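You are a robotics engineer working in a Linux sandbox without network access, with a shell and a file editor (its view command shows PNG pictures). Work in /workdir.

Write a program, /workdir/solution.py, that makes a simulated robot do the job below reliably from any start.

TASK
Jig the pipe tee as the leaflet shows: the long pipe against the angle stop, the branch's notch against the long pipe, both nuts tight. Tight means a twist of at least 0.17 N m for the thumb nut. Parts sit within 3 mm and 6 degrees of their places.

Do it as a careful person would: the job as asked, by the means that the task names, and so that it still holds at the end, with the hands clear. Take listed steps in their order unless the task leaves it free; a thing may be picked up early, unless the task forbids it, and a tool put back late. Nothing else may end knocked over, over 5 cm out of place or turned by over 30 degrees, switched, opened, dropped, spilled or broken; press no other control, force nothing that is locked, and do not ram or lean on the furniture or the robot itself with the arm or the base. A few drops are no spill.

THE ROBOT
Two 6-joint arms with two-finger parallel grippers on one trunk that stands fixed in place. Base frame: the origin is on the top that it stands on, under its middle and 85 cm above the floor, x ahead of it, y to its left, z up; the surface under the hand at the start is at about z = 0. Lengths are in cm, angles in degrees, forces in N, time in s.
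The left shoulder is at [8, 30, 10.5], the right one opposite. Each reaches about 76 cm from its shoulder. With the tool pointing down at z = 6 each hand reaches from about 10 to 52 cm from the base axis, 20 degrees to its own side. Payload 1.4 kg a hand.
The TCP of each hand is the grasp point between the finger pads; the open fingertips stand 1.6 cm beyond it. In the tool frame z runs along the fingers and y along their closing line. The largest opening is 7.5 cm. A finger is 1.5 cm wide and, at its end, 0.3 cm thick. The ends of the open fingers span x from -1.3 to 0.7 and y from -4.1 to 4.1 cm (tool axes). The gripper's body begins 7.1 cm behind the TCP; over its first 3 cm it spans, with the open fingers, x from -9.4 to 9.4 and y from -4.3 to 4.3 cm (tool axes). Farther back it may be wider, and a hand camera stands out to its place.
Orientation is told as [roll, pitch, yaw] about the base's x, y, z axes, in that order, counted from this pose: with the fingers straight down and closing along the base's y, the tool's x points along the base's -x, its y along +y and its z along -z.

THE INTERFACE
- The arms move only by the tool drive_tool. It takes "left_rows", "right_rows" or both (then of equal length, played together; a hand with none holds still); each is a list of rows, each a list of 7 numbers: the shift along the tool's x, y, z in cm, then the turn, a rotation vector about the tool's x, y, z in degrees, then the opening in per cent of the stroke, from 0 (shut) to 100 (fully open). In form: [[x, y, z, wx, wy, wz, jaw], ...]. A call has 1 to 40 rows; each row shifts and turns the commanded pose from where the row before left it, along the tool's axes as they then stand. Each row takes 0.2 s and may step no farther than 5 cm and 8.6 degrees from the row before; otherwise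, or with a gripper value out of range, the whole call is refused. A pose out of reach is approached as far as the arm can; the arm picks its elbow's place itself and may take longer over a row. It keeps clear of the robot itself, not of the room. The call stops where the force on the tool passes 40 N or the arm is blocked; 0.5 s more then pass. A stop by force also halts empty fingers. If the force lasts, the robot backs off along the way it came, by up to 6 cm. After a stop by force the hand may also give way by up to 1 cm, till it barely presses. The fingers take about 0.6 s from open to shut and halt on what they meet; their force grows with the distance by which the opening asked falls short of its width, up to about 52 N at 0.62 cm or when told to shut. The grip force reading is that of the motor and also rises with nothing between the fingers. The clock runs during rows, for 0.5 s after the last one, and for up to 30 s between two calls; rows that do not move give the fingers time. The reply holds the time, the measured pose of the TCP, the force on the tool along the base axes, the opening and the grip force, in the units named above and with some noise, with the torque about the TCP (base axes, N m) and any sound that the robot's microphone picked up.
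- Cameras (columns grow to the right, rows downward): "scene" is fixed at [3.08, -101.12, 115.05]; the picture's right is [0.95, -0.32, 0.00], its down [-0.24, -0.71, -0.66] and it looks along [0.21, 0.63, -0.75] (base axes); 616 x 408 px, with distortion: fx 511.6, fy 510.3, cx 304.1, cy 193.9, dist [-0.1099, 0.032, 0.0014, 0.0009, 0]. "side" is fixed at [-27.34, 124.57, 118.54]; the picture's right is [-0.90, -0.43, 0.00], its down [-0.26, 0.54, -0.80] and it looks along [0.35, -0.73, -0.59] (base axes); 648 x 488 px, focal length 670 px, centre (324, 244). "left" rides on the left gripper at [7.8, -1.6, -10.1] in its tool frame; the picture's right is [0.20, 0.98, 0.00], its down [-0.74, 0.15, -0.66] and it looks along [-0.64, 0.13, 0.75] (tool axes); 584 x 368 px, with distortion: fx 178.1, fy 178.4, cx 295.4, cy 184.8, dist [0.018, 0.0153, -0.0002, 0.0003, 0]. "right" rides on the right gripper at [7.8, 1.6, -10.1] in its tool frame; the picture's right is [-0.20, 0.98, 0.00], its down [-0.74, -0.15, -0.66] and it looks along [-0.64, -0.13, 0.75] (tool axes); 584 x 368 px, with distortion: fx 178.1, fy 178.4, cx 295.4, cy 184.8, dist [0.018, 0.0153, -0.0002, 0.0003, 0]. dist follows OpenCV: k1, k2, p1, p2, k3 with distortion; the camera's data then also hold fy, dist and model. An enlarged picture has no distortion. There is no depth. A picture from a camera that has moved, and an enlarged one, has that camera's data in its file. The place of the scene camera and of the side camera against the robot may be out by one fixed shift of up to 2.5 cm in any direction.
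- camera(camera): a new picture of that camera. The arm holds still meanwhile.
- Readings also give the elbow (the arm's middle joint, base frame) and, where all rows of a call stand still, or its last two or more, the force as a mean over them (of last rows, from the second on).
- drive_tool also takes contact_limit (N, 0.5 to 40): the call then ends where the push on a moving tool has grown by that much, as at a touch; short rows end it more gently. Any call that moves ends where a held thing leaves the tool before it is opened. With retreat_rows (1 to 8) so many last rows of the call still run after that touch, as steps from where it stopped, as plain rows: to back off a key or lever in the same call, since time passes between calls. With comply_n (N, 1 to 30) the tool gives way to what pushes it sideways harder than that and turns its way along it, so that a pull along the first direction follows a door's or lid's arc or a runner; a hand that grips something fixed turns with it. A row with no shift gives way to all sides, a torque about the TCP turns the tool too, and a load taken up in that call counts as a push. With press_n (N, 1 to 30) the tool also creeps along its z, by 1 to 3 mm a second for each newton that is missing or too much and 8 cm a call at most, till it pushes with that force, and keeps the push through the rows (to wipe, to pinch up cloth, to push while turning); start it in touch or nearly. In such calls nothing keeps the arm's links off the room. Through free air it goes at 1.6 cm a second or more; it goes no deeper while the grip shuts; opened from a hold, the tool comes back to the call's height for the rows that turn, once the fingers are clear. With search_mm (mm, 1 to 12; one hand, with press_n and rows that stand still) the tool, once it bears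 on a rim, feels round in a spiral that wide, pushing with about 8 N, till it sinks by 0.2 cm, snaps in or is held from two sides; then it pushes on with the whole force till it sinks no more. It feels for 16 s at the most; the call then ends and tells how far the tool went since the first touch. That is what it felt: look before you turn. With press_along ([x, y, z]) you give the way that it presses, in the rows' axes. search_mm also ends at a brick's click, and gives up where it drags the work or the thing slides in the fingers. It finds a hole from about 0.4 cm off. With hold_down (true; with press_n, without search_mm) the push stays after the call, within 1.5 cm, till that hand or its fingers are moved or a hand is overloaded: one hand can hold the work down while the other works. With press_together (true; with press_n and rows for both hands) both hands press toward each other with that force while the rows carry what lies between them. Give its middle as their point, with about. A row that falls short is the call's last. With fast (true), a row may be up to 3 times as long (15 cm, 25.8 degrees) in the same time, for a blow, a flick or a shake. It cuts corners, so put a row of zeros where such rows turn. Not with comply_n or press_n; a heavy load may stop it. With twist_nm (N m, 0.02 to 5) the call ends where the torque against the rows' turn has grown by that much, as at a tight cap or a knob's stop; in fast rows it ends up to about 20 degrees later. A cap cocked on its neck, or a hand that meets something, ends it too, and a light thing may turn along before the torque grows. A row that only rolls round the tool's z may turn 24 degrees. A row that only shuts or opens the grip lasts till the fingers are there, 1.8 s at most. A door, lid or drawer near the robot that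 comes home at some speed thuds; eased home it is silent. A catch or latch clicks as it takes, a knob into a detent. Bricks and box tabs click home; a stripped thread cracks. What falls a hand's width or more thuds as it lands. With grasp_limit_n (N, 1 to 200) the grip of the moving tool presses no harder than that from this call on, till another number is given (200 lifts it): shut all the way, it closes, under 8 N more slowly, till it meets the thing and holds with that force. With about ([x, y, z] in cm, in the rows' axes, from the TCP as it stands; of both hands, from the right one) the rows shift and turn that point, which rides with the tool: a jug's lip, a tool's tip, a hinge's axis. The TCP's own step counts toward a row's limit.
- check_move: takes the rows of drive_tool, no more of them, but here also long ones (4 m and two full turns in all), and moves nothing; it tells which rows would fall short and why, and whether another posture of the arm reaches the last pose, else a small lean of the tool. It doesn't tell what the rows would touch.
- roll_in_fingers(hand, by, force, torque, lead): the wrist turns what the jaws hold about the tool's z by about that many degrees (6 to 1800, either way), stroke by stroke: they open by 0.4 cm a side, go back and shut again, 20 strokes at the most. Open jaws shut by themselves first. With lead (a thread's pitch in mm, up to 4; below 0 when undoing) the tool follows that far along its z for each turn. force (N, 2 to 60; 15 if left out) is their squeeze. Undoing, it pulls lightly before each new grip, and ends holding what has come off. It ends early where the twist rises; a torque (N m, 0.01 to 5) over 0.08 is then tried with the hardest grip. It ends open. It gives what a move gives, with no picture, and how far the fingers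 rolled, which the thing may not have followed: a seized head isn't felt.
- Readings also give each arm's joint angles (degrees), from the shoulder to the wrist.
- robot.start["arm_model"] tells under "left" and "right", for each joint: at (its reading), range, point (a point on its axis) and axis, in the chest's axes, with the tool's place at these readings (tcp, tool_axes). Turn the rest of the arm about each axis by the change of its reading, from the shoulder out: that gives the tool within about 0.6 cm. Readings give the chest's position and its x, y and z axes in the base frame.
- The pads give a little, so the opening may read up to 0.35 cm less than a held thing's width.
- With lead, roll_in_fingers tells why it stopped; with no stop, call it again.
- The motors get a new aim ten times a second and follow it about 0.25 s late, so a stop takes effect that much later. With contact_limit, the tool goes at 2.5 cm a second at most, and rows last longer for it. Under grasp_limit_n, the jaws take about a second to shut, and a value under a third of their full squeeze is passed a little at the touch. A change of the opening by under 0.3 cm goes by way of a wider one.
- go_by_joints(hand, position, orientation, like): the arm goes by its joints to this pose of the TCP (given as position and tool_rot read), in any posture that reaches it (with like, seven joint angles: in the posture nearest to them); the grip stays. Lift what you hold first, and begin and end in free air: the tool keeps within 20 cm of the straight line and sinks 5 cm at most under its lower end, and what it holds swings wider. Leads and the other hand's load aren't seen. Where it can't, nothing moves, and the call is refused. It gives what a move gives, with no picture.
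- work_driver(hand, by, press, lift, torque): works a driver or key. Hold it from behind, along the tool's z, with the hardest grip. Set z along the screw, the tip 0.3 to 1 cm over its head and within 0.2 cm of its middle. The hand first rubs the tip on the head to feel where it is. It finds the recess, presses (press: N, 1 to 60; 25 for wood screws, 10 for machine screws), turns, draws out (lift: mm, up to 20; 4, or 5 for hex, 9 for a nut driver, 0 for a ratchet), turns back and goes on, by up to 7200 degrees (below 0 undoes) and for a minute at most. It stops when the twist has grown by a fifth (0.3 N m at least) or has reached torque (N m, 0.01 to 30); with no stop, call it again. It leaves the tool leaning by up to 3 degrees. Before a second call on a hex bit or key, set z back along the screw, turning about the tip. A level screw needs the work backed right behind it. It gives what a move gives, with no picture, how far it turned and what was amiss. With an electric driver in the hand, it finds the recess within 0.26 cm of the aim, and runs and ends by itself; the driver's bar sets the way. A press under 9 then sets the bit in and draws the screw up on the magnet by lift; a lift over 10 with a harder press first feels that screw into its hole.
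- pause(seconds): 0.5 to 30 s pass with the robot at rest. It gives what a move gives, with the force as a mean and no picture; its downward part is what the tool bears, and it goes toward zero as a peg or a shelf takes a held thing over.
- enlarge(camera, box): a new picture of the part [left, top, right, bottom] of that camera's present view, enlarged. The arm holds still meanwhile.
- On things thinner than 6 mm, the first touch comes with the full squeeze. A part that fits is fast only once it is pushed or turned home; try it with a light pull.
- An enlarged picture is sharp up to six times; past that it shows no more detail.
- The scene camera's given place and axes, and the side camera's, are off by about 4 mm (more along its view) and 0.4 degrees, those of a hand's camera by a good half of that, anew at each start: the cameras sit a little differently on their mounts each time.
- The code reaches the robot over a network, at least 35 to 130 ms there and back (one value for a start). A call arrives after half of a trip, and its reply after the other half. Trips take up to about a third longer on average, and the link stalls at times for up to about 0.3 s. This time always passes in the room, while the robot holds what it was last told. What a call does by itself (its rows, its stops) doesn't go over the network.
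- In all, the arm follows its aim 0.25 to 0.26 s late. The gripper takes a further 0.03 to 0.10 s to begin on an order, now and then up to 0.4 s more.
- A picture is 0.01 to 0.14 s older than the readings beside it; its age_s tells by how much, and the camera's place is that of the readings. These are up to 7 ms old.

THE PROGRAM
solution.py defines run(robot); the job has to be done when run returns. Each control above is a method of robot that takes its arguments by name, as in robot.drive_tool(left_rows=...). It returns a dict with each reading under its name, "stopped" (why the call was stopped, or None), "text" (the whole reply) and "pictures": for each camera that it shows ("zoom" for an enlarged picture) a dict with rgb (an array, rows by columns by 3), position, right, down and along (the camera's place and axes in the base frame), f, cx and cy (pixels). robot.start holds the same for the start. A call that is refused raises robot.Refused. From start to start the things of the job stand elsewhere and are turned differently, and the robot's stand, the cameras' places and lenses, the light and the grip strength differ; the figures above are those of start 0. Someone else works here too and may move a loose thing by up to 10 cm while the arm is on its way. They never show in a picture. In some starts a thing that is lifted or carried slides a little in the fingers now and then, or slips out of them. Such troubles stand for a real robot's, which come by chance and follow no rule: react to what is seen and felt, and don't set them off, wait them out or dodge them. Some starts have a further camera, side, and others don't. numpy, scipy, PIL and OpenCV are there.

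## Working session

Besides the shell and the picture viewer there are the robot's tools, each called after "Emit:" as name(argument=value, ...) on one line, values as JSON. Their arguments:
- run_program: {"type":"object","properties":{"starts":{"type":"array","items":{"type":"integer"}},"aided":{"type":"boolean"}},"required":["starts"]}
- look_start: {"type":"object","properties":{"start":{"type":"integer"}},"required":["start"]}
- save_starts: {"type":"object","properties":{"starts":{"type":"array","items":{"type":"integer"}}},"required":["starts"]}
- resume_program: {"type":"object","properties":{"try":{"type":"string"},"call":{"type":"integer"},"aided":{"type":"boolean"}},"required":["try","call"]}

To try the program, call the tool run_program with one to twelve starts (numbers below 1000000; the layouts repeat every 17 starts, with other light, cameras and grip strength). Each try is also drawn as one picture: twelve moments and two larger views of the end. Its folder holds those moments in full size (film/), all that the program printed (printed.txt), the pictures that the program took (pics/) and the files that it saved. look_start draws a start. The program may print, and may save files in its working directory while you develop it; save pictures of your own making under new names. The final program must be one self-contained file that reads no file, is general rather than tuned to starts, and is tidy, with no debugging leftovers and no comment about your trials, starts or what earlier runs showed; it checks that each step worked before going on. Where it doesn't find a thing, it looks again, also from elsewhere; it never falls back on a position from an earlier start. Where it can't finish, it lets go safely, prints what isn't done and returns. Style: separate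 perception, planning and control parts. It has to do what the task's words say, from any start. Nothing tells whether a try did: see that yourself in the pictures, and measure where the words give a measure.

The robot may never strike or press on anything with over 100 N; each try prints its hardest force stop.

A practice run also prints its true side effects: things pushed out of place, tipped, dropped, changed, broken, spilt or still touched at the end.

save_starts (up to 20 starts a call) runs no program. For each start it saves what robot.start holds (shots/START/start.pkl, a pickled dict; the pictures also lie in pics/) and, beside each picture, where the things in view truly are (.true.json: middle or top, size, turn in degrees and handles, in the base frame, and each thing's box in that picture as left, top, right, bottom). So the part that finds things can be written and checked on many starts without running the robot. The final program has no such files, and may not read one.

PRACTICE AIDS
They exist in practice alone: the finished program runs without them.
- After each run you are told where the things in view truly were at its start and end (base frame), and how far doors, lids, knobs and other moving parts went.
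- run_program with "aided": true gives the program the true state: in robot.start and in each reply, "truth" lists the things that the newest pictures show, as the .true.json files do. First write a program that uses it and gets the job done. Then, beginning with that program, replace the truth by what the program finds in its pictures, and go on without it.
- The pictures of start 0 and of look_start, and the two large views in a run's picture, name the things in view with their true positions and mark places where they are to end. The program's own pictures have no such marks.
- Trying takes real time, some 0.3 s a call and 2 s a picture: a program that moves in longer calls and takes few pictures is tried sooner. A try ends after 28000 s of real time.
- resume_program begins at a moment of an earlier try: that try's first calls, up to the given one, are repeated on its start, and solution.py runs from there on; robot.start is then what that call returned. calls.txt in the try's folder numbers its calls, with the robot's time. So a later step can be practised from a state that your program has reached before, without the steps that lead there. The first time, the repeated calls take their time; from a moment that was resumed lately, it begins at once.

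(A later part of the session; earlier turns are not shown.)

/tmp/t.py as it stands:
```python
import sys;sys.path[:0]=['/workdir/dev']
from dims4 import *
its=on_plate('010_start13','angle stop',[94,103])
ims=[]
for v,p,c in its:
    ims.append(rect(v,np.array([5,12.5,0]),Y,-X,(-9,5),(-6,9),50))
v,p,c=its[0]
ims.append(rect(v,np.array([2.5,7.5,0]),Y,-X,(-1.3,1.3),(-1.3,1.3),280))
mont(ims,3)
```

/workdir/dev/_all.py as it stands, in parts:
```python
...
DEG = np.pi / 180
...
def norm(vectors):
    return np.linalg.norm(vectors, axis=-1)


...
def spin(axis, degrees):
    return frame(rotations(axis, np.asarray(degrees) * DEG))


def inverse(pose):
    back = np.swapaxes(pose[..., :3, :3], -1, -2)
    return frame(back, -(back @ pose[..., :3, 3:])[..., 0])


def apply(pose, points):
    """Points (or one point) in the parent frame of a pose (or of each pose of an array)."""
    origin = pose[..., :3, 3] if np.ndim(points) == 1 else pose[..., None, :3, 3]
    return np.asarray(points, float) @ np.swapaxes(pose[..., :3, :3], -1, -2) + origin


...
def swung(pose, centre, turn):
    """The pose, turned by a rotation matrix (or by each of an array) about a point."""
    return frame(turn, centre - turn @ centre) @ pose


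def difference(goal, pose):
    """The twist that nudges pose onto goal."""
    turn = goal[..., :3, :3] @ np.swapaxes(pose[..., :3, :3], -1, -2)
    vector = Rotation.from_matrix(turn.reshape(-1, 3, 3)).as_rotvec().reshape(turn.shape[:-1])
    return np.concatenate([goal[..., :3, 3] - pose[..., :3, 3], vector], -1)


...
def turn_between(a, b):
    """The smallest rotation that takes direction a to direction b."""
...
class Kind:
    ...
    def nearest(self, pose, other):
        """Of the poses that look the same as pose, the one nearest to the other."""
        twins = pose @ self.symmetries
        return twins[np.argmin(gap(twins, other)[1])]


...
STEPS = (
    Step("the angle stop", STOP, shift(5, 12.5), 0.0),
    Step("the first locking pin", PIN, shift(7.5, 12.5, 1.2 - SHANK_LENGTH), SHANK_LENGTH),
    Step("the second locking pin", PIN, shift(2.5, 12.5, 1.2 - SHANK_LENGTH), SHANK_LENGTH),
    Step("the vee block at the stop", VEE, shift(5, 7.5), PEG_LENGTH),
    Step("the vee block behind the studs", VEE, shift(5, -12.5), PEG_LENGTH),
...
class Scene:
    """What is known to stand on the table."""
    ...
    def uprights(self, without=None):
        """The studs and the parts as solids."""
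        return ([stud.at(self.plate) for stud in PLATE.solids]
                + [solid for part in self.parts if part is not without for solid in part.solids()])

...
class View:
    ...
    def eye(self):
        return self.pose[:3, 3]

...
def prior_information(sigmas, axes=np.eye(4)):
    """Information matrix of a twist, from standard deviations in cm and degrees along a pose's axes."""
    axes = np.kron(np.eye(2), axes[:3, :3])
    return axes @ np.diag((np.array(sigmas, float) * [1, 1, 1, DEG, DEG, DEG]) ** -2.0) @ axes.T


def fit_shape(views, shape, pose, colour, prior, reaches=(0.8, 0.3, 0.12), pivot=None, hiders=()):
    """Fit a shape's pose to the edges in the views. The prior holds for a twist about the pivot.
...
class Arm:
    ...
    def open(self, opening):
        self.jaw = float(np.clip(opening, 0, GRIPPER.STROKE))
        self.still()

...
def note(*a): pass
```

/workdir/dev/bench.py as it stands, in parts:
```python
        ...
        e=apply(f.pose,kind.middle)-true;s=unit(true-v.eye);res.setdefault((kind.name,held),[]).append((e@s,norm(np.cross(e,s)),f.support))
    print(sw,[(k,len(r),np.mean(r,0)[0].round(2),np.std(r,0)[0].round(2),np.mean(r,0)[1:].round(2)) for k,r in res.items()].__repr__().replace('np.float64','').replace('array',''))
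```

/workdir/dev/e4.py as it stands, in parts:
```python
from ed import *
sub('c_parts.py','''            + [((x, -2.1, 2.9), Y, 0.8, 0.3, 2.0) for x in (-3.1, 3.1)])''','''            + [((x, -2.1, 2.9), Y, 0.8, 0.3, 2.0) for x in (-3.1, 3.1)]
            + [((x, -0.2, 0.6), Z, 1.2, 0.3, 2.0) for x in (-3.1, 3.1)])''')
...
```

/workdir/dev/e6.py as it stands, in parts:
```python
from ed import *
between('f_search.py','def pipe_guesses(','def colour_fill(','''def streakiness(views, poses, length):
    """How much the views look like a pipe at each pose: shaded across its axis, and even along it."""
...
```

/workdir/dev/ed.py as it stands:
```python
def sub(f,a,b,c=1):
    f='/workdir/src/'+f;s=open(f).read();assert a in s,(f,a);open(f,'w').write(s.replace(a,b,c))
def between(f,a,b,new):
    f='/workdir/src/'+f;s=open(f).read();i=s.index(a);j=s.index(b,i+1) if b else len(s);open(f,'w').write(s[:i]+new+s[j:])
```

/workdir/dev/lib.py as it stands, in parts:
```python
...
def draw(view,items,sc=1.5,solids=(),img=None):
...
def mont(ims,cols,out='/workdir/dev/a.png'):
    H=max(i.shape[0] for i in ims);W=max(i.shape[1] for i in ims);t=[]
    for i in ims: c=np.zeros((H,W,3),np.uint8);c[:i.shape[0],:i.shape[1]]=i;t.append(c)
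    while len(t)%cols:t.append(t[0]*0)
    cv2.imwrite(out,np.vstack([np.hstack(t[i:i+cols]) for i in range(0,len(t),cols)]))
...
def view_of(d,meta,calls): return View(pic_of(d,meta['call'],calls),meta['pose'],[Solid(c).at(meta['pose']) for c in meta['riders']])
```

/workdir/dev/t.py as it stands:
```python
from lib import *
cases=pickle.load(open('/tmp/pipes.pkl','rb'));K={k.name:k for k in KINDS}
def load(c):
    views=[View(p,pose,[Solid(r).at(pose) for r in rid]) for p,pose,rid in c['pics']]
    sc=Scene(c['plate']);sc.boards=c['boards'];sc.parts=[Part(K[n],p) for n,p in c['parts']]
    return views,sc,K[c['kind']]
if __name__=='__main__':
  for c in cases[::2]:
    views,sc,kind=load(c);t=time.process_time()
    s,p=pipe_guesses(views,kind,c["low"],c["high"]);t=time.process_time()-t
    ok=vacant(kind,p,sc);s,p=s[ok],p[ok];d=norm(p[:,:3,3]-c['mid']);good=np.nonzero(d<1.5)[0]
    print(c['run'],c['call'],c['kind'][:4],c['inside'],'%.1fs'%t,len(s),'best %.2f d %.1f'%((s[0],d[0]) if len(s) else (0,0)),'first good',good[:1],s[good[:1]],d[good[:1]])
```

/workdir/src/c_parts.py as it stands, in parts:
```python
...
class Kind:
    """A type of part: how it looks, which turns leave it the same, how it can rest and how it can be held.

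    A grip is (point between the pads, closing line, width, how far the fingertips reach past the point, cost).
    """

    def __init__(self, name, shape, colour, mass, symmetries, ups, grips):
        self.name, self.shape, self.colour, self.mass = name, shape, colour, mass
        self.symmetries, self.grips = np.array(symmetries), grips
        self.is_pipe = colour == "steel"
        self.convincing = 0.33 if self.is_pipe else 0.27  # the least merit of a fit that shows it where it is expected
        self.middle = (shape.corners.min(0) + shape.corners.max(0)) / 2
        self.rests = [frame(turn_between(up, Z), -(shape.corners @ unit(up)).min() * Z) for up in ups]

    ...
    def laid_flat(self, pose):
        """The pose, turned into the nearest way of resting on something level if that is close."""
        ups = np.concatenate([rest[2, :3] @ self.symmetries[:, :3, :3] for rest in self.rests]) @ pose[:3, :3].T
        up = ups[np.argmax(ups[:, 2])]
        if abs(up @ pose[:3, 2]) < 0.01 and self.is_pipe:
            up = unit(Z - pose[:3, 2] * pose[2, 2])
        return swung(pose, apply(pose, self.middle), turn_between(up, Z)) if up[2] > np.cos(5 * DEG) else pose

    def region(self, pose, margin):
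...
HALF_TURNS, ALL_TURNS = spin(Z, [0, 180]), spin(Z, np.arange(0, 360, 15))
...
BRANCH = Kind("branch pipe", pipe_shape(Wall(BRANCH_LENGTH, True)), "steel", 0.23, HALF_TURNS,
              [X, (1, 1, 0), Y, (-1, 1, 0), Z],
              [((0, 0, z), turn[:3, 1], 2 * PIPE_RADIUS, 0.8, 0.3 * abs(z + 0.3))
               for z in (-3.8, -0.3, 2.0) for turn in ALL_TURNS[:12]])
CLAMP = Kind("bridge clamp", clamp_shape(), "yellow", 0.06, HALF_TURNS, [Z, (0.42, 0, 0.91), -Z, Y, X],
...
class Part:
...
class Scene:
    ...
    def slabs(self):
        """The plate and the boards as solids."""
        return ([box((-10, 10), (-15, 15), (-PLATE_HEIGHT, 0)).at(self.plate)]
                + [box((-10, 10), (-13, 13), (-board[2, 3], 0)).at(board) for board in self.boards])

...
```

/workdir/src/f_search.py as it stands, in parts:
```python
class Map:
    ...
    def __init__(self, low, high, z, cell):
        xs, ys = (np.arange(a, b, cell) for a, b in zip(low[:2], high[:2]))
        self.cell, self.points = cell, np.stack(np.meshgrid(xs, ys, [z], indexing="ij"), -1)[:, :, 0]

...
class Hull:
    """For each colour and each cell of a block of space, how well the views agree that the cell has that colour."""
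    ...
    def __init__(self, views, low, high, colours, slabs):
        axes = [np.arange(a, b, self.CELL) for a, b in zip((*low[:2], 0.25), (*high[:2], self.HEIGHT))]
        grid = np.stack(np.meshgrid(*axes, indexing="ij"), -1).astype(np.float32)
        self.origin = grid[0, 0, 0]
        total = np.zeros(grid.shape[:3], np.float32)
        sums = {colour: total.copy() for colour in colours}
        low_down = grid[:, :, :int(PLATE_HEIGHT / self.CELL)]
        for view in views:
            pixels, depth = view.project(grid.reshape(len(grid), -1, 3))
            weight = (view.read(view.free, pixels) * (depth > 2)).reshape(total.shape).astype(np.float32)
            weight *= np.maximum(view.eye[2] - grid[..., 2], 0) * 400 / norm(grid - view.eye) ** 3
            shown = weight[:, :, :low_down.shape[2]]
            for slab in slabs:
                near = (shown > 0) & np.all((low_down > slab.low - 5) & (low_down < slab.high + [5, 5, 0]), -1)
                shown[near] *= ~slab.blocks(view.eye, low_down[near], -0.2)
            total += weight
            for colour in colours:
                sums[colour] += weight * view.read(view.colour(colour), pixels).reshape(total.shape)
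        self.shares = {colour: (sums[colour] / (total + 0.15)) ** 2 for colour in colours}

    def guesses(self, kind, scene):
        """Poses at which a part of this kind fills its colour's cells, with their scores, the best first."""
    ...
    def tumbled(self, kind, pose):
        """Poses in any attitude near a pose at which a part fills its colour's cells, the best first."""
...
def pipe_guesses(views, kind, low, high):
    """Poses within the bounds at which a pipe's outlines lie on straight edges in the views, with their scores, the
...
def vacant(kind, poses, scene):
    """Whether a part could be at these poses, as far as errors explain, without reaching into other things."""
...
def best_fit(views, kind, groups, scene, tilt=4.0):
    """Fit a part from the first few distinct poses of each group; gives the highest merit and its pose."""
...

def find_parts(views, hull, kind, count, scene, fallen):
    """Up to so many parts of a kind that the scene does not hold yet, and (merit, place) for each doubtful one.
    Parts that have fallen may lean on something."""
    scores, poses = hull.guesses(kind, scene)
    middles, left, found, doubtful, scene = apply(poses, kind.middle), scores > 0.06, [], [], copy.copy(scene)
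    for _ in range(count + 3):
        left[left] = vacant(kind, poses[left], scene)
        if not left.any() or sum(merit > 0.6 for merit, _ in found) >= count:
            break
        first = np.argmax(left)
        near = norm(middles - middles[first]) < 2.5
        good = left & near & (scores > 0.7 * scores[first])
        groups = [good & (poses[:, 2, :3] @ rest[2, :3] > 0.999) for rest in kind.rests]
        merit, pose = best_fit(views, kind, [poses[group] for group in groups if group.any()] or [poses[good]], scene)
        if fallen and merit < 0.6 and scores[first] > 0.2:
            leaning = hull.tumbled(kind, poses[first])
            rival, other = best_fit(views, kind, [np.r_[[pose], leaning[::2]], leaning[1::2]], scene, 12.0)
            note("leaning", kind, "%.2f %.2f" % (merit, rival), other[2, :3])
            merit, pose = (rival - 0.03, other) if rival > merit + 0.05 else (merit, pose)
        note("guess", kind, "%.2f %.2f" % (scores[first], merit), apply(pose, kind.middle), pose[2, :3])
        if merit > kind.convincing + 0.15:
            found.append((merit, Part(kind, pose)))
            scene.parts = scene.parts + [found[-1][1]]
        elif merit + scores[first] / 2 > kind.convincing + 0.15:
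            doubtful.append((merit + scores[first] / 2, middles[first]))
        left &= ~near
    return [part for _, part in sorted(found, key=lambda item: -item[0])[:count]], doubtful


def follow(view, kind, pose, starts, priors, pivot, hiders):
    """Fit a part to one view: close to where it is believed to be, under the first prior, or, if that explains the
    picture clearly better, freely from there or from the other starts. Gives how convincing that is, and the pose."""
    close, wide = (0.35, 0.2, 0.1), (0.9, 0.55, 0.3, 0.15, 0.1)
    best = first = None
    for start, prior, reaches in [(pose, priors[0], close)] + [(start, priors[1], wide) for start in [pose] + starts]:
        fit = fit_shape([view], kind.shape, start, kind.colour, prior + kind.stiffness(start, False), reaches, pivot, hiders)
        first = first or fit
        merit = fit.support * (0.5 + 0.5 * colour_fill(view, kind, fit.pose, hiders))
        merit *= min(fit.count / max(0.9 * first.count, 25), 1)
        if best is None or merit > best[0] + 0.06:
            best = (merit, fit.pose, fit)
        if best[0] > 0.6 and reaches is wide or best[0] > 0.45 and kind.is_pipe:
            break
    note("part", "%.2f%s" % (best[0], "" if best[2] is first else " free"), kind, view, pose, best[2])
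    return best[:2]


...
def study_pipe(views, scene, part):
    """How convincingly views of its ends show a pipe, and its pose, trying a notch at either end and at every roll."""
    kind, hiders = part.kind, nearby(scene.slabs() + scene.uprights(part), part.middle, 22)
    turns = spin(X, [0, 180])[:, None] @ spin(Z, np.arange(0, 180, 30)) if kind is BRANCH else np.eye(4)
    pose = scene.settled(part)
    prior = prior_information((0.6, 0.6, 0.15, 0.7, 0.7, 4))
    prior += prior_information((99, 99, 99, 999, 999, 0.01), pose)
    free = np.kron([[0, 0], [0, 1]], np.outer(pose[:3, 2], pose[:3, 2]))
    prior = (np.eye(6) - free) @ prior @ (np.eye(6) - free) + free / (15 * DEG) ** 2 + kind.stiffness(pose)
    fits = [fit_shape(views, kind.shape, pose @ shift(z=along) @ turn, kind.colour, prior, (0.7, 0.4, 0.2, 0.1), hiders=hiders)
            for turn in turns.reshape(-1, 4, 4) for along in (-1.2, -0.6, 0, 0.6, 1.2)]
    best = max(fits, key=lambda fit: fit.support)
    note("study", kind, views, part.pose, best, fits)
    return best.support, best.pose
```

```bash
cd /workdir/dev; cat > t2.py <<'E'
from t import *
for c in cases[1::3]:
    views,sc,kind=load(c)
    s,p=pipe_guesses(views,kind,c['low'],c['high'])
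    ok=vacant(kind,p,sc);s,p=s[ok],p[ok];out=[];t=time.process_time()
    for _ in range(2):
        if not len(s): break
        near=norm(p[:,:3,3]-p[0,:3,3])<2.5;good=near&(s>0.7*s[0])
        turns=(spin(X,[0,180])[:,None]@spin(Z,[0,90])).reshape(-1,4,4) if kind is BRANCH else [np.eye(4)]
        m,q=best_fit(views,kind,[p[good]@u for u in turns],sc)
        out.append('s %.2f m %.2f d %.1f tilt %.0f'%(s[0],m,norm(q[:3,3]-c['mid']),np.degrees(np.arcsin(q[2,2]))))
        s,p=s[~near],p[~near]
    print(c['run'],c['call'],c['kind'][:4],int(c['inside']),c['tilt']-90,'%.1fs'%(time.process_time()-t),' | '.join(out))
E
python t2.py
```

```text
84 376 long 1 0 0.3s s 0.35 m 0.69 d 0.0 tilt 0 | s 0.22 m 0.35 d 4.9 tilt 0
84 486 long 0 0 0.3s s 0.19 m 0.14 d 37.6 tilt -30 | s 0.16 m 0.15 d 35.3 tilt -30
84 566 long 0 0 0.4s s 0.57 m 0.47 d 68.5 tilt -1 | s 0.57 m 0.41 d 61.5 tilt -1
84 684 long 0 0 0.1s s 0.16 m 0.10 d 39.2 tilt -49 | s 0.16 m 0.11 d 39.5 tilt 41
84 756 long 0 0 0.2s s 0.11 m 0.22 d 14.6 tilt 44 | s 0.11 m 0.28 d 17.2 tilt -2
84 842 bran 1 0 1.6s s 0.41 m 0.63 d 0.0 tilt 0 | s 0.18 m 0.23 d 10.5 tilt -3
84 963 bran 0 0 1.4s s 0.18 m 0.48 d 57.6 tilt 1 | s 0.15 m 0.30 d 49.1 tilt 28
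84 1134 bran 0 0 1.4s s 0.07 m 0.15 d 26.9 tilt -71 | s 0.07 m 0.16 d 22.3 tilt 64
84 1221 bran 1 0 2.5s s 0.49 m 0.63 d 0.1 tilt 0 | s 0.23 m 0.31 d 2.0 tilt 2
84 1349 bran 0 0 1.4s s 0.43 m 0.41 d 48.3 tilt -3 | s 0.42 m 0.25 d 56.7 tilt -1
84 1440 bran 0 0 2.0s s 0.28 m 0.21 d 26.3 tilt -64 | s 0.27 m 0.21 d 27.8 tilt -55
84 1503 bran 1 0 1.5s s 0.17 m 0.66 d 0.1 tilt -0 | s 0.08 m 0.32 d 4.4 tilt 48
86 404 long 1 0 0.3s s 0.53 m 0.63 d 0.1 tilt 0 | s 0.33 m 0.18 d 3.5 tilt 0
86 508 bran 1 19 1.8s s 0.44 m 0.58 d 0.0 tilt 20 | s 0.25 m 0.36 d 25.0 tilt 1
86 539 bran 1 19 1.8s s 0.26 m 0.68 d 0.1 tilt 20 | s 0.24 m 0.44 d 26.8 tilt 4
86 682 bran 1 19 1.2s s 0.27 m 0.62 d 0.0 tilt 19 | s 0.22 m 0.04 d 11.6 tilt 2
86 836 bran 1 19 1.0s s 0.10 m 0.40 d 0.7 tilt -27 | s 0.09 m 0.31 d 10.5 tilt -28
86 909 bran 0 19 1.7s s 0.10 m 0.11 d 42.9 tilt -54 | s 0.06 m 0.08 d 40.4 tilt -56
89 181 bran 1 -18 1.2s s 0.47 m 0.54 d 0.0 tilt -18 | s 0.17 m 0.27 d 18.5 tilt 51
89 417 bran 1 -18 1.9s s 0.25 m 0.50 d 0.0 tilt -18 | s 0.22 m 0.36 d 23.2 tilt -1
89 535 bran 1 -18 1.7s s 0.27 m 0.57 d 0.0 tilt -18 | s 0.18 m 0.36 d 21.6 tilt 7
89 567 bran 1 -18 1.7s s 0.10 m 0.52 d 0.1 tilt -18 | s 0.09 m 0.25 d 15.4 tilt -1
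90 828 long 1 0 0.3s s 0.58 m 0.76 d 0.1 tilt -0 | s 0.40 m 0.55 d 3.8 tilt -0
91 611 long 1 -15 0.4s s 0.52 m 0.65 d 0.1 tilt 15 | s 0.41 m 0.47 d 3.0 tilt 15
95 367 long 1 -11 0.4s s 0.56 m 0.64 d 0.5 tilt 11 | s 0.43 m 0.44 d 4.5 tilt -12
97 600 long 1 8 0.3s s 0.19 m 0.74 d 0.2 tilt -8 | s 0.18 m 0.52 d 3.8 tilt -7
97 765 long 1 8 0.6s s 0.20 m 0.71 d 0.1 tilt -8 | s 0.17 m 0.40 d 3.7 tilt 8
97 919 long 1 8 0.5s s 0.18 m 0.70 d 0.1 tilt -8 | s 0.16 m 0.37 d 4.4 tilt -7
97 1026 long 0 8 0.5s s 0.60 m 0.37 d 76.4 tilt 1 | s 0.59 m 0.39 d 72.7 tilt -0
97 1084 long 1 8 0.5s s 0.12 m 0.80 d 0.2 tilt -9 | s 0.11 m 0.54 d 5.3 tilt -8
97 1252 long 0 8 0.3s s 0.10 m 0.10 d 55.7 tilt -16 | s 0.10 m 0.15 d 51.8 tilt -32
97 1399 long 1 8 0.4s s 0.18 m 0.69 d 0.0 tilt -8 | s 0.16 m 0.42 d 6.2 tilt 8
98 485 bran 1 0 1.2s s 0.55 m 0.72 d 0.2 tilt -0 | s 0.22 m 0.18 d 5.7 tilt -47
98 661 bran 1 0 2.0s s 0.56 m 0.75 d 0.0 tilt 0 | s 0.23 m 0.29 d 5.9 tilt 3
```

```bash
cd /workdir/dev; cat > e7.py <<'E'
from ed import *
between('f_search.py','def find_parts(','def follow(','''def best_of(views, hull, kind, poses, scene, may_lean):
    """The merit and the pose of the best fit from guesses at one place, trying each way that the part can lie."""
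    if kind.is_pipe and may_lean:
        return best_fit(views, kind, [poses @ turn for turn in kind.lookalikes[::3]], scene)
    groups = [poses[poses[:, 2, :3] @ rest[2, :3] > 0.999] for rest in kind.rests]
    merit, pose = best_fit(views, kind, [group for group in groups if len(group)] or [poses], scene)
    if may_lean and merit < 0.6:
        leaning = hull.tumbled(kind, poses[0])
        rival, other = best_fit(views, kind, [np.r_[[pose], leaning[::2]], leaning[1::2]], scene, 12.0)
        note("leaning", kind, "%.2f %.2f" % (merit, rival), other[2, :3])
        if rival > merit + 0.05:
            return rival - 0.03, other
    return merit, pose


def find_parts(views, hull, kind, count, scene, fallen):
    """Up to so many parts of a kind that the scene does not hold yet, and (merit, place) for each doubtful one.
    Parts that have fallen may lean on something."""
    scores, poses = pipe_guesses(views, kind, *hull.bounds) if fallen and kind.is_pipe else hull.guesses(kind, scene)
    middles, left, found, doubtful, scene = apply(poses, kind.middle), scores > 0.06, [], [], copy.copy(scene)
    for _ in range(count + 3):
        left[left] = vacant(kind, poses[left], scene)
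        if not left.any() or sum(merit > 0.6 for merit, _ in found) >= count:
            break
        first = np.argmax(left)
        near = norm(middles - middles[first]) < 2.5
        good = poses[left & near & (scores > 0.7 * scores[first])]
        merit, pose = best_of(views, hull, kind, good, scene, fallen and (kind.is_pipe or scores[first] > 0.2))
        note("guess", kind, "%.2f %.2f" % (scores[first], merit), apply(pose, kind.middle), pose[2, :3])
        if merit > kind.convincing + 0.15:
            found.append((merit, Part(kind, pose)))
            scene.parts = scene.parts + [found[-1][1]]
        elif merit + scores[first] / 2 > kind.convincing + 0.15:
            doubtful.append((merit + scores[first] / 2, middles[first]))
        left &= ~near
    return [part for _, part in sorted(found, key=lambda item: -item[0])[:count]], doubtful


''')
sub('f_search.py','        self.origin = grid[0, 0, 0]\n','        self.origin, self.bounds = grid[0, 0, 0], (low, high)\n')
sub('f_search.py','''    turns = spin(X, [0, 180])[:, None] @ spin(Z, np.arange(0, 180, 30)) if kind is BRANCH else np.eye(4)
''','')
sub('f_search.py','for turn in turns.reshape(-1, 4, 4) for along','for turn in kind.lookalikes for along')
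sub('c_parts.py','''    def __init__(self, name, shape, colour, mass, symmetries, ups, grips):
        self.name, self.shape, self.colour, self.mass = name, shape, colour, mass
        self.symmetries, self.grips = np.array(symmetries), grips
''','''    def __init__(self, name, shape, colour, mass, symmetries, ups, grips, lookalikes=(np.eye(4),)):
        self.name, self.shape, self.colour, self.mass = name, shape, colour, mass
        self.symmetries, self.grips, self.lookalikes = np.array(symmetries), grips, lookalikes
''')
sub('c_parts.py','''how far the fingertips reach past the point, cost).
''','''how far the fingertips reach past the point, cost).
    Lookalikes are turns that only a close look tells apart.
''')
sub('c_parts.py','''for turn in ALL_TURNS[:12]])''','''for turn in ALL_TURNS[:12]],
              np.r_[ALL_TURNS[:12:2], spin(X, 180) @ ALL_TURNS[:12:2]])''')
sub('c_parts.py','''        return swung(pose, apply(pose, self.middle), turn_between(up, Z)) if up[2] > np.cos(5 * DEG) else pose
''','''        limit = min(5 * DEG, 0.5 / norm(self.shape.corners - self.middle).max())
        return swung(pose, apply(pose, self.middle), turn_between(up, Z)) if up[2] > np.cos(limit) else pose
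''')
E
python e7.py; cat > t2.py <<'E'
from t import *
for c in cases[2::5]:
    views,sc,kind=load(c);t=time.process_time()
    hull=Hull(views,c['low'],c['high'],{kind.colour},sc.slabs())
    parts,doubt=find_parts(views,hull,kind,1,sc,True)
    print(c['run'],c['call'],c['kind'][:4],int(c['inside']),c['tilt']-90,'%.1fs'%(time.process_time()-t),[norm(p.middle-c['mid']).round(1) for p in parts],[(m.round(2),norm(p-c['mid']).round(1)) for m,p in doubt])
E
python t2.py | sed 's/np.float64//g'; cd ..; W=200 dev/lg 028_start88 "alight\|plate \|feel\|err \|hover\|width\|joint\|at grasp" | sed -n '/second locking pin/,$p' | cut -c1-190 | grep -v "^\[[0-9]* [0-9]*s\] 0\.[0-9]* " | head -90
```

```text
84 432 long 0 0 6.9s [(64.2)] [((0.58), (57.7)), ((0.56), (58.4)), ((0.61), (53.2))]
84 566 long 0 0 5.6s [] [((0.75), (68.1)), ((0.69), (61.8)), ((0.68), (74.2)), ((0.67), (71.4))]
84 732 long 1 0 12.0s [(0.5)] []
84 850 bran 1 0 8.1s [(0.2)] []
84 1134 bran 0 0 10.4s [] []
84 1341 bran 0 0 7.9s [] [((0.49), (68.9))]
84 1456 bran 1 0 10.2s [(0.2)] []
86 404 long 1 0 9.0s [(0.1)] []
86 531 bran 0 19 16.2s [] []
86 736 bran 1 19 11.1s [] [((0.5), (0.9))]
86 909 bran 0 19 6.9s [] []
89 297 bran 0 -18 9.0s [] [((0.51), (52.5))]
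89 543 bran 1 -18 9.8s [] []
90 828 long 1 0 8.0s [(0.1)] []
93 591 long 1 1 11.1s [(0.0)] []
97 608 long 0 8 8.5s [] []
97 919 long 1 8 8.1s [(0.1)] []
97 1076 long 1 8 8.7s [(0.1)] []
97 1332 long 0 8 5.3s [] []
98 485 bran 1 0 6.5s [(0.2)] []
[264 487s] step setting the second locking pin
[264 487s] route locking pin 0.4 [('l', 0.0, 0), ('l', 0.4, 0)]
[267 495s] trouble the locking pin is not where it was
[276 507s] truly locking pin [([72.0, 24.8, 1.1], -32.0, 93), ([39.1, 4.0, 4.4], -91.0, 0)]
[276 507s] leaning locking pin 0.04 0.00 [0. 0.01 1. ]
[276 507s] guess locking pin 0.30 0.04 [41.12 2.95 2.6 ] [0. 0.01 1. ]
[276 507s] leaning locking pin 0.00 0.00 [1. 0. 0.]
[276 507s] guess locking pin 0.30 0.00 [42.94 2.5 1.2 ] [1. 0. 0.]
[276 507s] leaning locking pin 0.00 0.00 [1. 0. 0.]
[276 507s] guess locking pin 0.29 0.00 [40.59 1.15 3.7 ] [1. 0. 0.]
[276 507s] leaning locking pin 0.25 0.00 [0.09 0.1 0.99]
[276 507s] guess locking pin 0.28 0.25 [37.63 5.44 6.64] [0.1 0.12 0.99]
[276 507s] parts [('lock', array([39.1, 4. , 4.4]))]
[284 521s] truly locking pin [([72.0, 24.8, 1.1], -32.0, 93), ([39.1, 4.0, 4.4], -91.0, 0)]
[284 521s] leaning locking pin 0.15 0.16 [0.2 0.37 0.91]
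[284 521s] guess locking pin 0.28 0.15 [38.8 2.42 8.38] [0.16 0.09 0.98]
[284 521s] guess locking pin 0.16 0.17 [38.55 3.19 10.07] [-0.14 0.17 -0.97]
[284 521s] guess locking pin 0.12 0.11 [37.75 4.73 9.18] [0.99 -0.01 -0.11]
[284 521s] guess locking pin 0.12 0.17 [37.16 2.57 9.35] [1. -0. -0.07]
[284 521s] parts [('lock', array([39.1, 4. , 4.4]))]
[292 536s] truly locking pin [([72.0, 24.8, 1.1], -32.0, 93), ([39.1, 4.0, 4.4], -91.0, 0)]
[292 536s] parts [('lock', array([39.1, 4. , 4.4]))]
[300 551s] truly locking pin [([72.0, 24.8, 1.1], -32.0, 93), ([39.1, 4.0, 4.4], -91.0, 0)]
[300 551s] parts [('lock', array([39.1, 4. , 4.4]))]
[308 561s] truly locking pin [([72.0, 24.8, 1.1], -32.0, 93), ([39.1, 4.0, 4.4], -91.0, 0)]
[308 561s] parts [('lock', array([39.1, 4. , 4.4]))]
[319 586s] truly locking pin [([72.0, 24.8, 1.1], -32.0, 93), ([39.1, 4.0, 4.4], -91.0, 0)]
[319 586s] leaning locking pin 0.13 0.12 [-0. -0.35 -0.94]
[319 586s] guess locking pin 0.23 0.13 [41.23 10.05 3.78] [-0.03 -0.16 -0.99]
[319 586s] leaning locking pin 0.05 0.06 [1. 0. -0.06]
[319 586s] guess locking pin 0.22 0.05 [40.01 6.47 4.23] [1. -0. 0.01]
[319 586s] leaning locking pin 0.11 0.09 [-0.67 -0.62 0.41]
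[319 586s] guess locking pin 0.22 0.11 [42.35 10.57 3.8 ] [-0.01 -0.03 -1. ]
[319 586s] guess locking pin 0.20 0.10 [41.38 8.1 5.03] [-0.03 -0.13 -0.99]
[319 586s] parts [('lock', array([39.1, 4. , 4.4]))]
[327 599s] truly locking pin [([72.0, 24.8, 1.1], -32.0, 93), ([39.1, 4.0, 4.4], -91.0, 0)]
[327 599s] parts [('lock', array([39.1, 4. , 4.4]))]
[335 615s] truly locking pin [([72.0, 24.8, 1.1], -32.0, 93), ([39.1, 4.0, 4.4], -91.0, 0)]
[335 615s] parts [('lock', array([39.1, 4. , 4.4]))]
[343 626s] truly locking pin [([72.0, 24.8, 1.1], -32.0, 93), ([39.1, 4.0, 4.4], -91.0, 0)]
[343 626s] parts [('lock', array([39.1, 4. , 4.4]))]
[354 646s] truly locking pin [([72.0, 24.8, 1.1], -32.0, 93), ([39.1, 4.0, 4.4], -91.0, 0)]
[354 646s] leaning locking pin 0.00 0.00 [0.11 -0.08 0.99]
[354 646s] guess locking pin 0.42 0.00 [39.09 4.19 6.28] [0.12 -0.05 0.99]
[354 646s] guess locking pin 0.39 0.70 [72.34 25.04 0.75] [1. 0.01 -0.04]
[354 646s] parts [('lock', array([39.1, 4. , 4.4])), ('lock', array([72.3, 25. , 0.8]))]
[354 646s] step setting the second locking pin
[354 646s] route locking pin inf []
[357 665s] shove ('left', array([73.59, 29.16, 1.67]), array([0.79, -0.22, -0.57]), array([-7.92, -10.33, 0. ]))
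[363 688s] trouble the locking pin had to be pushed to a better place
[372 701s] truly locking pin [([69.8, 17.5, 1.1], 33.0, 93), ([39.1, 4.0, 4.4], -91.0, 0)]
[372 701s] leaning locking pin 0.52 0.58 [1. 0. -0.01]
[372 701s] guess locking pin 0.42 0.55 [69.89 17.68 1.01] [1. 0. -0.01]
[372 701s] leaning locking pin 0.30 0.30 [0.99 0. -0.1 ]
[372 701s] guess locking pin 0.27 0.30 [67.43 17.08 2.4 ] [1. 0. -0.09]
[372 701s] leaning locking pin 0.30 0.32 [0.95 0. -0.3 ]
[372 701s] guess locking pin 0.22 0.30 [67.8 15.98 2.24] [0.97 -0. -0.22]
[372 701s] leaning locking pin 0.30 0.30 [1. 0. -0.1]
[372 701s] guess locking pin 0.22 0.30 [67.35 17.12 2.42] [1. 0. -0.08]
[372 701s] parts [('lock', array([39.1, 4. , 4.4])), ('lock', array([69.9, 17.7, 1. ]))]
[372 701s] step setting the second locking pin
[372 701s] route locking pin inf []
[375 730s] shove ('left', array([72.72, 17.72, 1.93]), array([0.68, -0.03, -0.73]), array([-13.15, -1.73, 0. ]))
[381 748s] trouble the locking pin had to be pushed to a better place
[390 761s] truly locking pin [([58.2, 15.9, 1.1], 29.0, 93), ([39.1, 4.0, 4.4], -91.0, 0)]
[390 761s] leaning locking pin 0.38 0.48 [0.6 -0.54 0.59]
[390 761s] guess locking pin 0.54 0.45 [59.72 14.18 0.57] [0.6 -0.54 0.59]
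[390 761s] leaning locking pin 0.00 0.00 [0.99 -0.01 0.1 ]
[390 761s] guess locking pin 0.27 0.00 [56.57 12.85 2.62] [1. -0.01 0.08]
[390 761s] guess locking pin 0.18 0.00 [56.41 12.92 2.77] [1. 0. 0.03]
[390 761s] guess locking pin 0.18 0.00 [57.01 15.84 2.27] [0.99 0.01 -0.11]
[390 761s] parts [('lock', array([39.1, 4. , 4.4])), ('lock', array([59.7, 14.2, 0.6]))]
[390 761s] step setting the second locking pin
[390 761s] route locking pin 9.2 [('l', 8.1, 0), ('l', 0.6, 0)]
[401 781s] path -0.06348274696363465 [58.46 14.58 5.29] [34.28 4.7 11.8 ]
[402 787s] DROPPING locking pin [34.3 5. 12.45]
[406 792s] trouble the locking pin has slipped out of the fingers
[416 805s] truly locking pin [([34.1, 3.6, 6.7], 113.0, 153), ([39.1, 4.0, 4.4], -93.0, 0)]
[416 805s] leaning locking pin 0.34 0.00 [0.16 -0.19 0.97]
[416 805s] guess locking pin 0.51 0.34 [34.1 4.59 4.05] [0.11 -0.16 0.98]
[416 805s] leaning locking pin 0.24 0.38 [-0.11 0.37 0.92]
[416 805s] guess locking pin 0.50 0.35 [34.11 4.72 4.04] [-0.11 0.37 0.92]
[416 805s] leaning locking pin 0.25 0.26 [1. 0. 0.01]
[416 805s] guess locking pin 0.32 0.25 [34.92 3.8 5.33] [1. 0. -0.]
[416 805s] leaning locking pin 0.21 0.21 [0.99 -0. -0.13]
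[416 805s] guess locking pin 0.29 0.21 [31.92 4.75 6.23] [1. -0. -0.09]
[416 805s] parts [('lock', array([39.1, 4. , 4.4]))]
[424 823s] truly locking pin [([34.1, 3.6, 6.7], 113.0, 153), ([39.1, 4.0, 4.4], -93.0, 0)]
[424 823s] leaning locking pin 0.00 0.00 [0.03 -0.08 1. ]
[424 823s] guess locking pin 0.44 0.00 [39.13 4.29 4.95] [0.02 -0.07 1. ]
```

```bash
cd /workdir; W=200 dev/lg 028_start88 "alight\|plate \|feel\|err \|hover\|width\|joint\|at grasp" | sed -n '/DROPPING vee/,$p' | tail -32 | cut -c1-190 | head -22;  W=200 dev/lg 028_start93 "alight\|plate \|feel\|err \|hover\|width\|joint\|at grasp" | tail -22 | cut -c1-190; cd dev; cat > t3.py <<'E'
from lib import *
ims=[]
for run in ('028_start88','028_start93'):
    d='/workdir/runs/'+run;o=pickle.load(open(d+'/out.pkl','rb'));n=[n for n in o['notes'] if n[0]=='detect'][-1]
    for m in n[2][:3]: ims.append(draw(view_of(d,m,o['calls']),[],0.8))
mont(ims,3)
E
python t3.py
```

```text
[681 1397s] parts [('vee ', array([36.6, -1. , 3.9])), ('lock', array([39.1, 4. , 4.4])), ('thum', array([16.4, 21.7, 2.8])), ('vee ', array([36.8, -21. , 3.9])), ('vee ', array([31.5, 8.8, 
[689 1420s] truly locking pin [([34.1, 3.8, 6.7], 112.0, 153), ([39.1, 4.0, 4.4], -95.0, 0)]
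[689 1420s] leaning locking pin 0.12 0.19 [-0.41 -0.71 0.57]
[689 1420s] guess locking pin 0.22 0.16 [28.37 7.37 9.32] [-0.41 -0.71 0.57]
[689 1420s] leaning locking pin 0.07 0.16 [0.75 0.27 -0.6 ]
[689 1420s] guess locking pin 0.21 0.13 [30.89 0.98 10.53] [0.75 0.27 -0.6 ]
[689 1420s] leaning locking pin 0.14 0.12 [-0.71 0.54 -0.46]
[689 1420s] guess locking pin 0.21 0.14 [34.05 6.41 6.84] [-0.05 -0.19 0.98]
[689 1420s] guess locking pin 0.20 0.10 [38.52 5.85 8.18] [-0.11 0.01 -0.99]
[689 1420s] parts [('lock', array([39.1, 4. , 4.4]))]
[697 1436s] truly locking pin [([34.1, 3.8, 6.7], 112.0, 153), ([39.1, 4.0, 4.4], -95.0, 0)]
[697 1436s] guess locking pin 0.20 0.31 [34.19 4.72 3.88] [0.04 0.3 0.95]
[697 1436s] guess locking pin 0.19 0.13 [35.27 4.73 5.35] [1. -0. -0.07]
[697 1436s] guess locking pin 0.18 0.20 [38.63 2.89 8.41] [0.14 0.3 0.94]
[697 1436s] guess locking pin 0.15 0.14 [35.54 4.96 5.57] [1. -0. -0.07]
[697 1436s] parts [('lock', array([39.1, 4. , 4.4]))]
[705 1449s] truly locking pin [([34.1, 3.8, 6.7], 112.0, 153), ([39.1, 4.0, 4.4], -95.0, 0)]
[705 1449s] leaning locking pin 0.00 0.58 [0.21 -0.17 0.96]
[705 1449s] guess locking pin 0.43 0.55 [38.21 4.08 6.85] [0.21 -0.17 0.96]
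[705 1449s] leaning locking pin 0.11 0.00 [0.33 -0.04 -0.94]
[705 1449s] guess locking pin 0.35 0.11 [41.63 3.99 5.01] [0.05 0.03 -1. ]
[705 1449s] leaning locking pin 0.10 0.00 [1. 0.01 -0.08]
[825 1726s] guess thumb nut 0.46 0.82 [41.78 -11.98 1.21] [0.99 -0.02 0.14]
[825 1726s] parts [('thum', array([33.4, -17.1, 10.8])), ('thum', array([41.8, -12. , 1.2]))]
[825 1726s] step setting the second thumb nut
[825 1726s] route thumb nut inf []
[828 1750s] 0.68 thumb nut sup 0.69 n 91 [42.51 -11.9 1.23] d [-0.06 0.1 0.13] [0.09 0.06 0.62]
[828 1750s] shove None
[828 1750s] trouble the thumb nut seems to be out of reach
[837 1792s] truly thumb nut [([33.4, -17.1, 10.8], 109.0, 0), ([41.7, -12.0, 1.2], -101.0, 78)]
[837 1792s] guess thumb nut 0.62 0.66 [41.79 -11.78 1.78] [1. 0. -0.]
[837 1792s] parts [('thum', array([33.4, -17.1, 10.8])), ('thum', array([41.8, -11.8, 1.8]))]
[837 1792s] step setting the second thumb nut
[837 1792s] route thumb nut inf []
[840 1821s] 0.69 thumb nut sup 0.69 n 79 [42.55 -11.88 1.83] d [-0.05 -0.1 0.05] [-0. 0.39 -0.23]
[840 1821s] shove None
[840 1821s] trouble the thumb nut seems to be out of reach
[840 1821s] SKIPPING setting the second thumb nut
[840 1821s] step checking the branch
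[846 1858s] study branch pipe sup 0.67 n 229 [29.29 -9.43 6.63] axis [1. -0.03 -0. ] x [0. 0.01 1. ] [0.67 0.67 0.67 0.65 0.59 0.59]
[846 1858s] STATE checking the branch resume at 844
[846 1858s] step setting the branch
[846 1858s] STATE setting the branch resume at 844
[846 1858s] UNDONE []
```

View /workdir/dev/a.png

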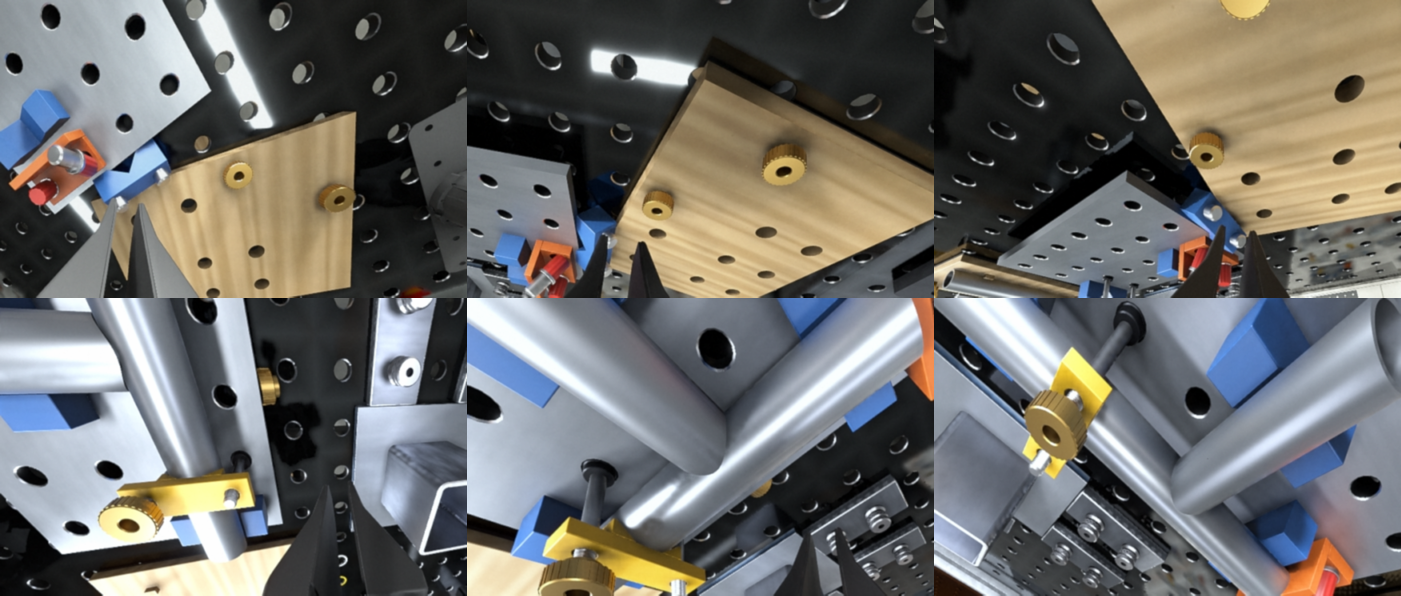

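```bash
cd /workdir/dev; cat > t3.py <<'E'
from lib import *
ims=[]
for d in sorted(glob.glob('/workdir/runs/027_*')+glob.glob('/workdir/runs/028_start9*')):
    o=pickle.load(open(d+'/out.pkl','rb'))
    for n in o['notes']:
        if n[0]=='study' and 'branch' in n[3] and n[5][2,3]>6:
            call=n[2][-1]['call'];tr=None
            for c in o['calls'][:call+2]:
                for t in c[2].get('truth') or []:
                    if 'branch' in t['name']: tr=t
            sc=Scene(n[6]);sc.parts=[Part(s.kind,n[6]@s.seat) for s in STEPS[:7]]
            seat=n[6]@STEPS[7].seat
            if norm(seat[:3,3]-n[5][:3,3])>0.5: continue
            hid=sc.slabs()+sc.uprights();out=[]
            for m in n[2]:
                v=view_of(d,m,o['calls'])
                prior=prior_information((0.2,0.2,0.2,0.7,0.7,8),seat)
                fits=[fit_shape([v],BRANCH.shape,seat@spin(Z,a),'steel',prior,(0.4,0.2,0.1,0.06),hiders=hid) for a in (-6,0,6)]
                rs=[difference(inverse(seat)@f.pose,np.eye(4))[5]/DEG for f in fits];b=np.argmax([f.support for f in fits])
                sd=np.sqrt(seat[:3,2]@np.linalg.inv(fits[b].information+prior)[3:,3:]@seat[:3,2])/DEG
                out.append('%s %.2f sd %.1f'%(np.round(rs,1),fits[b].support,sd))
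            if len(ims)<12 and (len(ims)%2 or 1): ims.append(draw(v,[(BRANCH.shape,fits[b].pose)],0.7))
            print(d[-6:],tr['foot_top_z'],'%5.1f'%(difference(inverse(seat)@BRANCH.nearest(n[5],seat),np.eye(4))[5]/DEG),' | '.join(out))
mont(ims,4)
E
python t3.py
```

```text
tart70 [4.9, 8.3]  -1.8 [-6.  0.  6.] 0.62 sd 8.0 | [-1.7 -1.5 -1.4] 0.80 sd 1.0
tart70 [4.7, 8.4] -15.4 [-6.  0.  6.] 0.72 sd 8.0 | [-5.6 -5.3 -5.2] 0.76 sd 1.0
tart70 [4.7, 8.4]  -5.8 [-5.2  0.2  6.1] 0.66 sd 7.8 | [-5.5 -5.5 -5.3] 0.75 sd 1.0
tart70 [4.7, 8.4]  -6.1 [-5.1  0.3  6.1] 0.66 sd 7.9 | [-5.7 -5.6 -5.2] 0.74 sd 1.0
tart72 [4.9, 8.3]  -1.8 [-6.  0.  6.] 0.64 sd 8.0 | [-1.8 -1.7  5. ] 0.84 sd 1.2
tart72 [4.8, 8.4]  -5.5 [-6. -0.  6.] 0.63 sd 8.0 | [-5.2 -0.1  4.7] 0.81 sd 1.1
tart75 [4.9, 8.3]   1.3 [-6. -0.  6.] 0.64 sd 8.0 | [1.  1.2 1.4] 0.88 sd 1.3
tart75 [4.8, 8.4]   4.5 [-6. -0.  6.] 0.62 sd 8.0 | [4.4 4.5 4.6] 0.77 sd 0.9
tart77 [4.9, 8.3]   0.6 [-6.  0.  6.] 0.60 sd 8.0 | [0.6 0.8 0.9] 0.80 sd 1.2
tart77 [4.8, 8.4]   4.1 [-6. -0.  6.] 0.66 sd 8.0 | [3.8 3.9 4.1] 0.83 sd 1.1
tart79 [4.7, 8.4]   5.6 [-6. -0.  6.] 0.60 sd 8.0 | [-8.3 -2.9 13.9] 0.70 sd 1.3
tart79 [4.7, 8.4]   5.2 [-6. -0.  6.] 0.58 sd 8.0 | [-8.6  7.6 14.3] 0.71 sd 1.4
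tart82 [4.9, 8.3]   1.6 [-6. -0.  6.] 0.62 sd 8.0 | [1.3 1.4 1.6] 0.83 sd 1.2
tart82 [4.7, 8.4]   5.0 [-6. -0.  6.] 0.65 sd 8.0 | [-1.1  5.5  5.7] 0.71 sd 1.0
tart83 [4.8, 8.4]  -9.8 [-4.8  0.8  5.8] 0.67 sd 7.5 | [-1.2  3.8  4.1] 0.80 sd 1.4
tart83 [4.8, 8.4]  -4.3 [-6.  0.  6.] 0.67 sd 8.0 | [-4.   4.1  3.8] 0.78 sd 1.2
tart83 [4.7, 8.4]  -6.4 [-6. -0.  6.] 0.66 sd 8.0 | [-6.1 -6.  -1.2] 0.73 sd 1.1
tart85 [4.8, 8.4]  -3.6 [-6. -0.  6.] 0.62 sd 8.0 | [-3.6 -3.4  3.7] 0.84 sd 1.2
tart85 [4.7, 8.4]  -6.1 [-6. -0.  6.] 0.63 sd 8.0 | [-6.2 -6.  -1.5] 0.77 sd 1.1
tart90 [4.8, 8.3]   2.0 [-6.4 -3.1  1. ] 0.66 sd 6.2 | [2.2 2.3 2.4] 0.73 sd 1.0
tart90 [4.8, 8.3]   2.5 [-6.  0.  6.] 0.69 sd 8.0 | [2.5 2.6 2.7] 0.71 sd 1.0
tart91 [4.8, 8.4]  -3.2 [-6.   0.1  5.9] 0.61 sd 8.0 | [-3.  -2.9  3.3] 0.77 sd 1.1
tart91 [4.8, 8.4]  -2.7 [-6.  0.  6.] 0.62 sd 8.0 | [-3.5 -3.4  2.8] 0.70 sd 1.1
tart93 [4.9, 8.3]  -0.4 [-6.  0.  6.] 0.64 sd 8.0 | [-0.6 -0.5 -0.3] 0.80 sd 1.1
tart93 [4.9, 8.3]  -0.5 [-6. -0.  6.] 0.64 sd 8.0 | [-0.8 -0.7 -0.6] 0.77 sd 1.1
tart95 [4.9, 8.3]  -2.0 [-6. -0.  6.] 0.56 sd 8.0 | [-2.  -1.8 -1.7] 0.80 sd 1.1
tart95 [4.8, 8.3]  -2.5 [-6.  0.  6.] 0.57 sd 8.0 | [-2.  -1.9 -1.7] 0.81 sd 1.1
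tart98 [4.9, 8.3]   0.5 [-6.  0.  6.] 0.65 sd 8.0 | [-0.1  0.1  0.2] 0.77 sd 1.2
tart98 [4.8, 8.3]  16.1 [-6. -0.  6.] 0.67 sd 8.0 | [1.8 1.9 2. ] 0.72 sd 1.1
tart98 [4.8, 8.3]   1.7 [-6.  0.  6.] 0.66 sd 8.0 | [1.7 1.8 2. ] 0.73 sd 1.1
tart98 [4.8, 8.3]   1.6 [-6.  0.  6.] 0.66 sd 8.0 | [1.7 1.8 1.9] 0.72 sd 1.2
```

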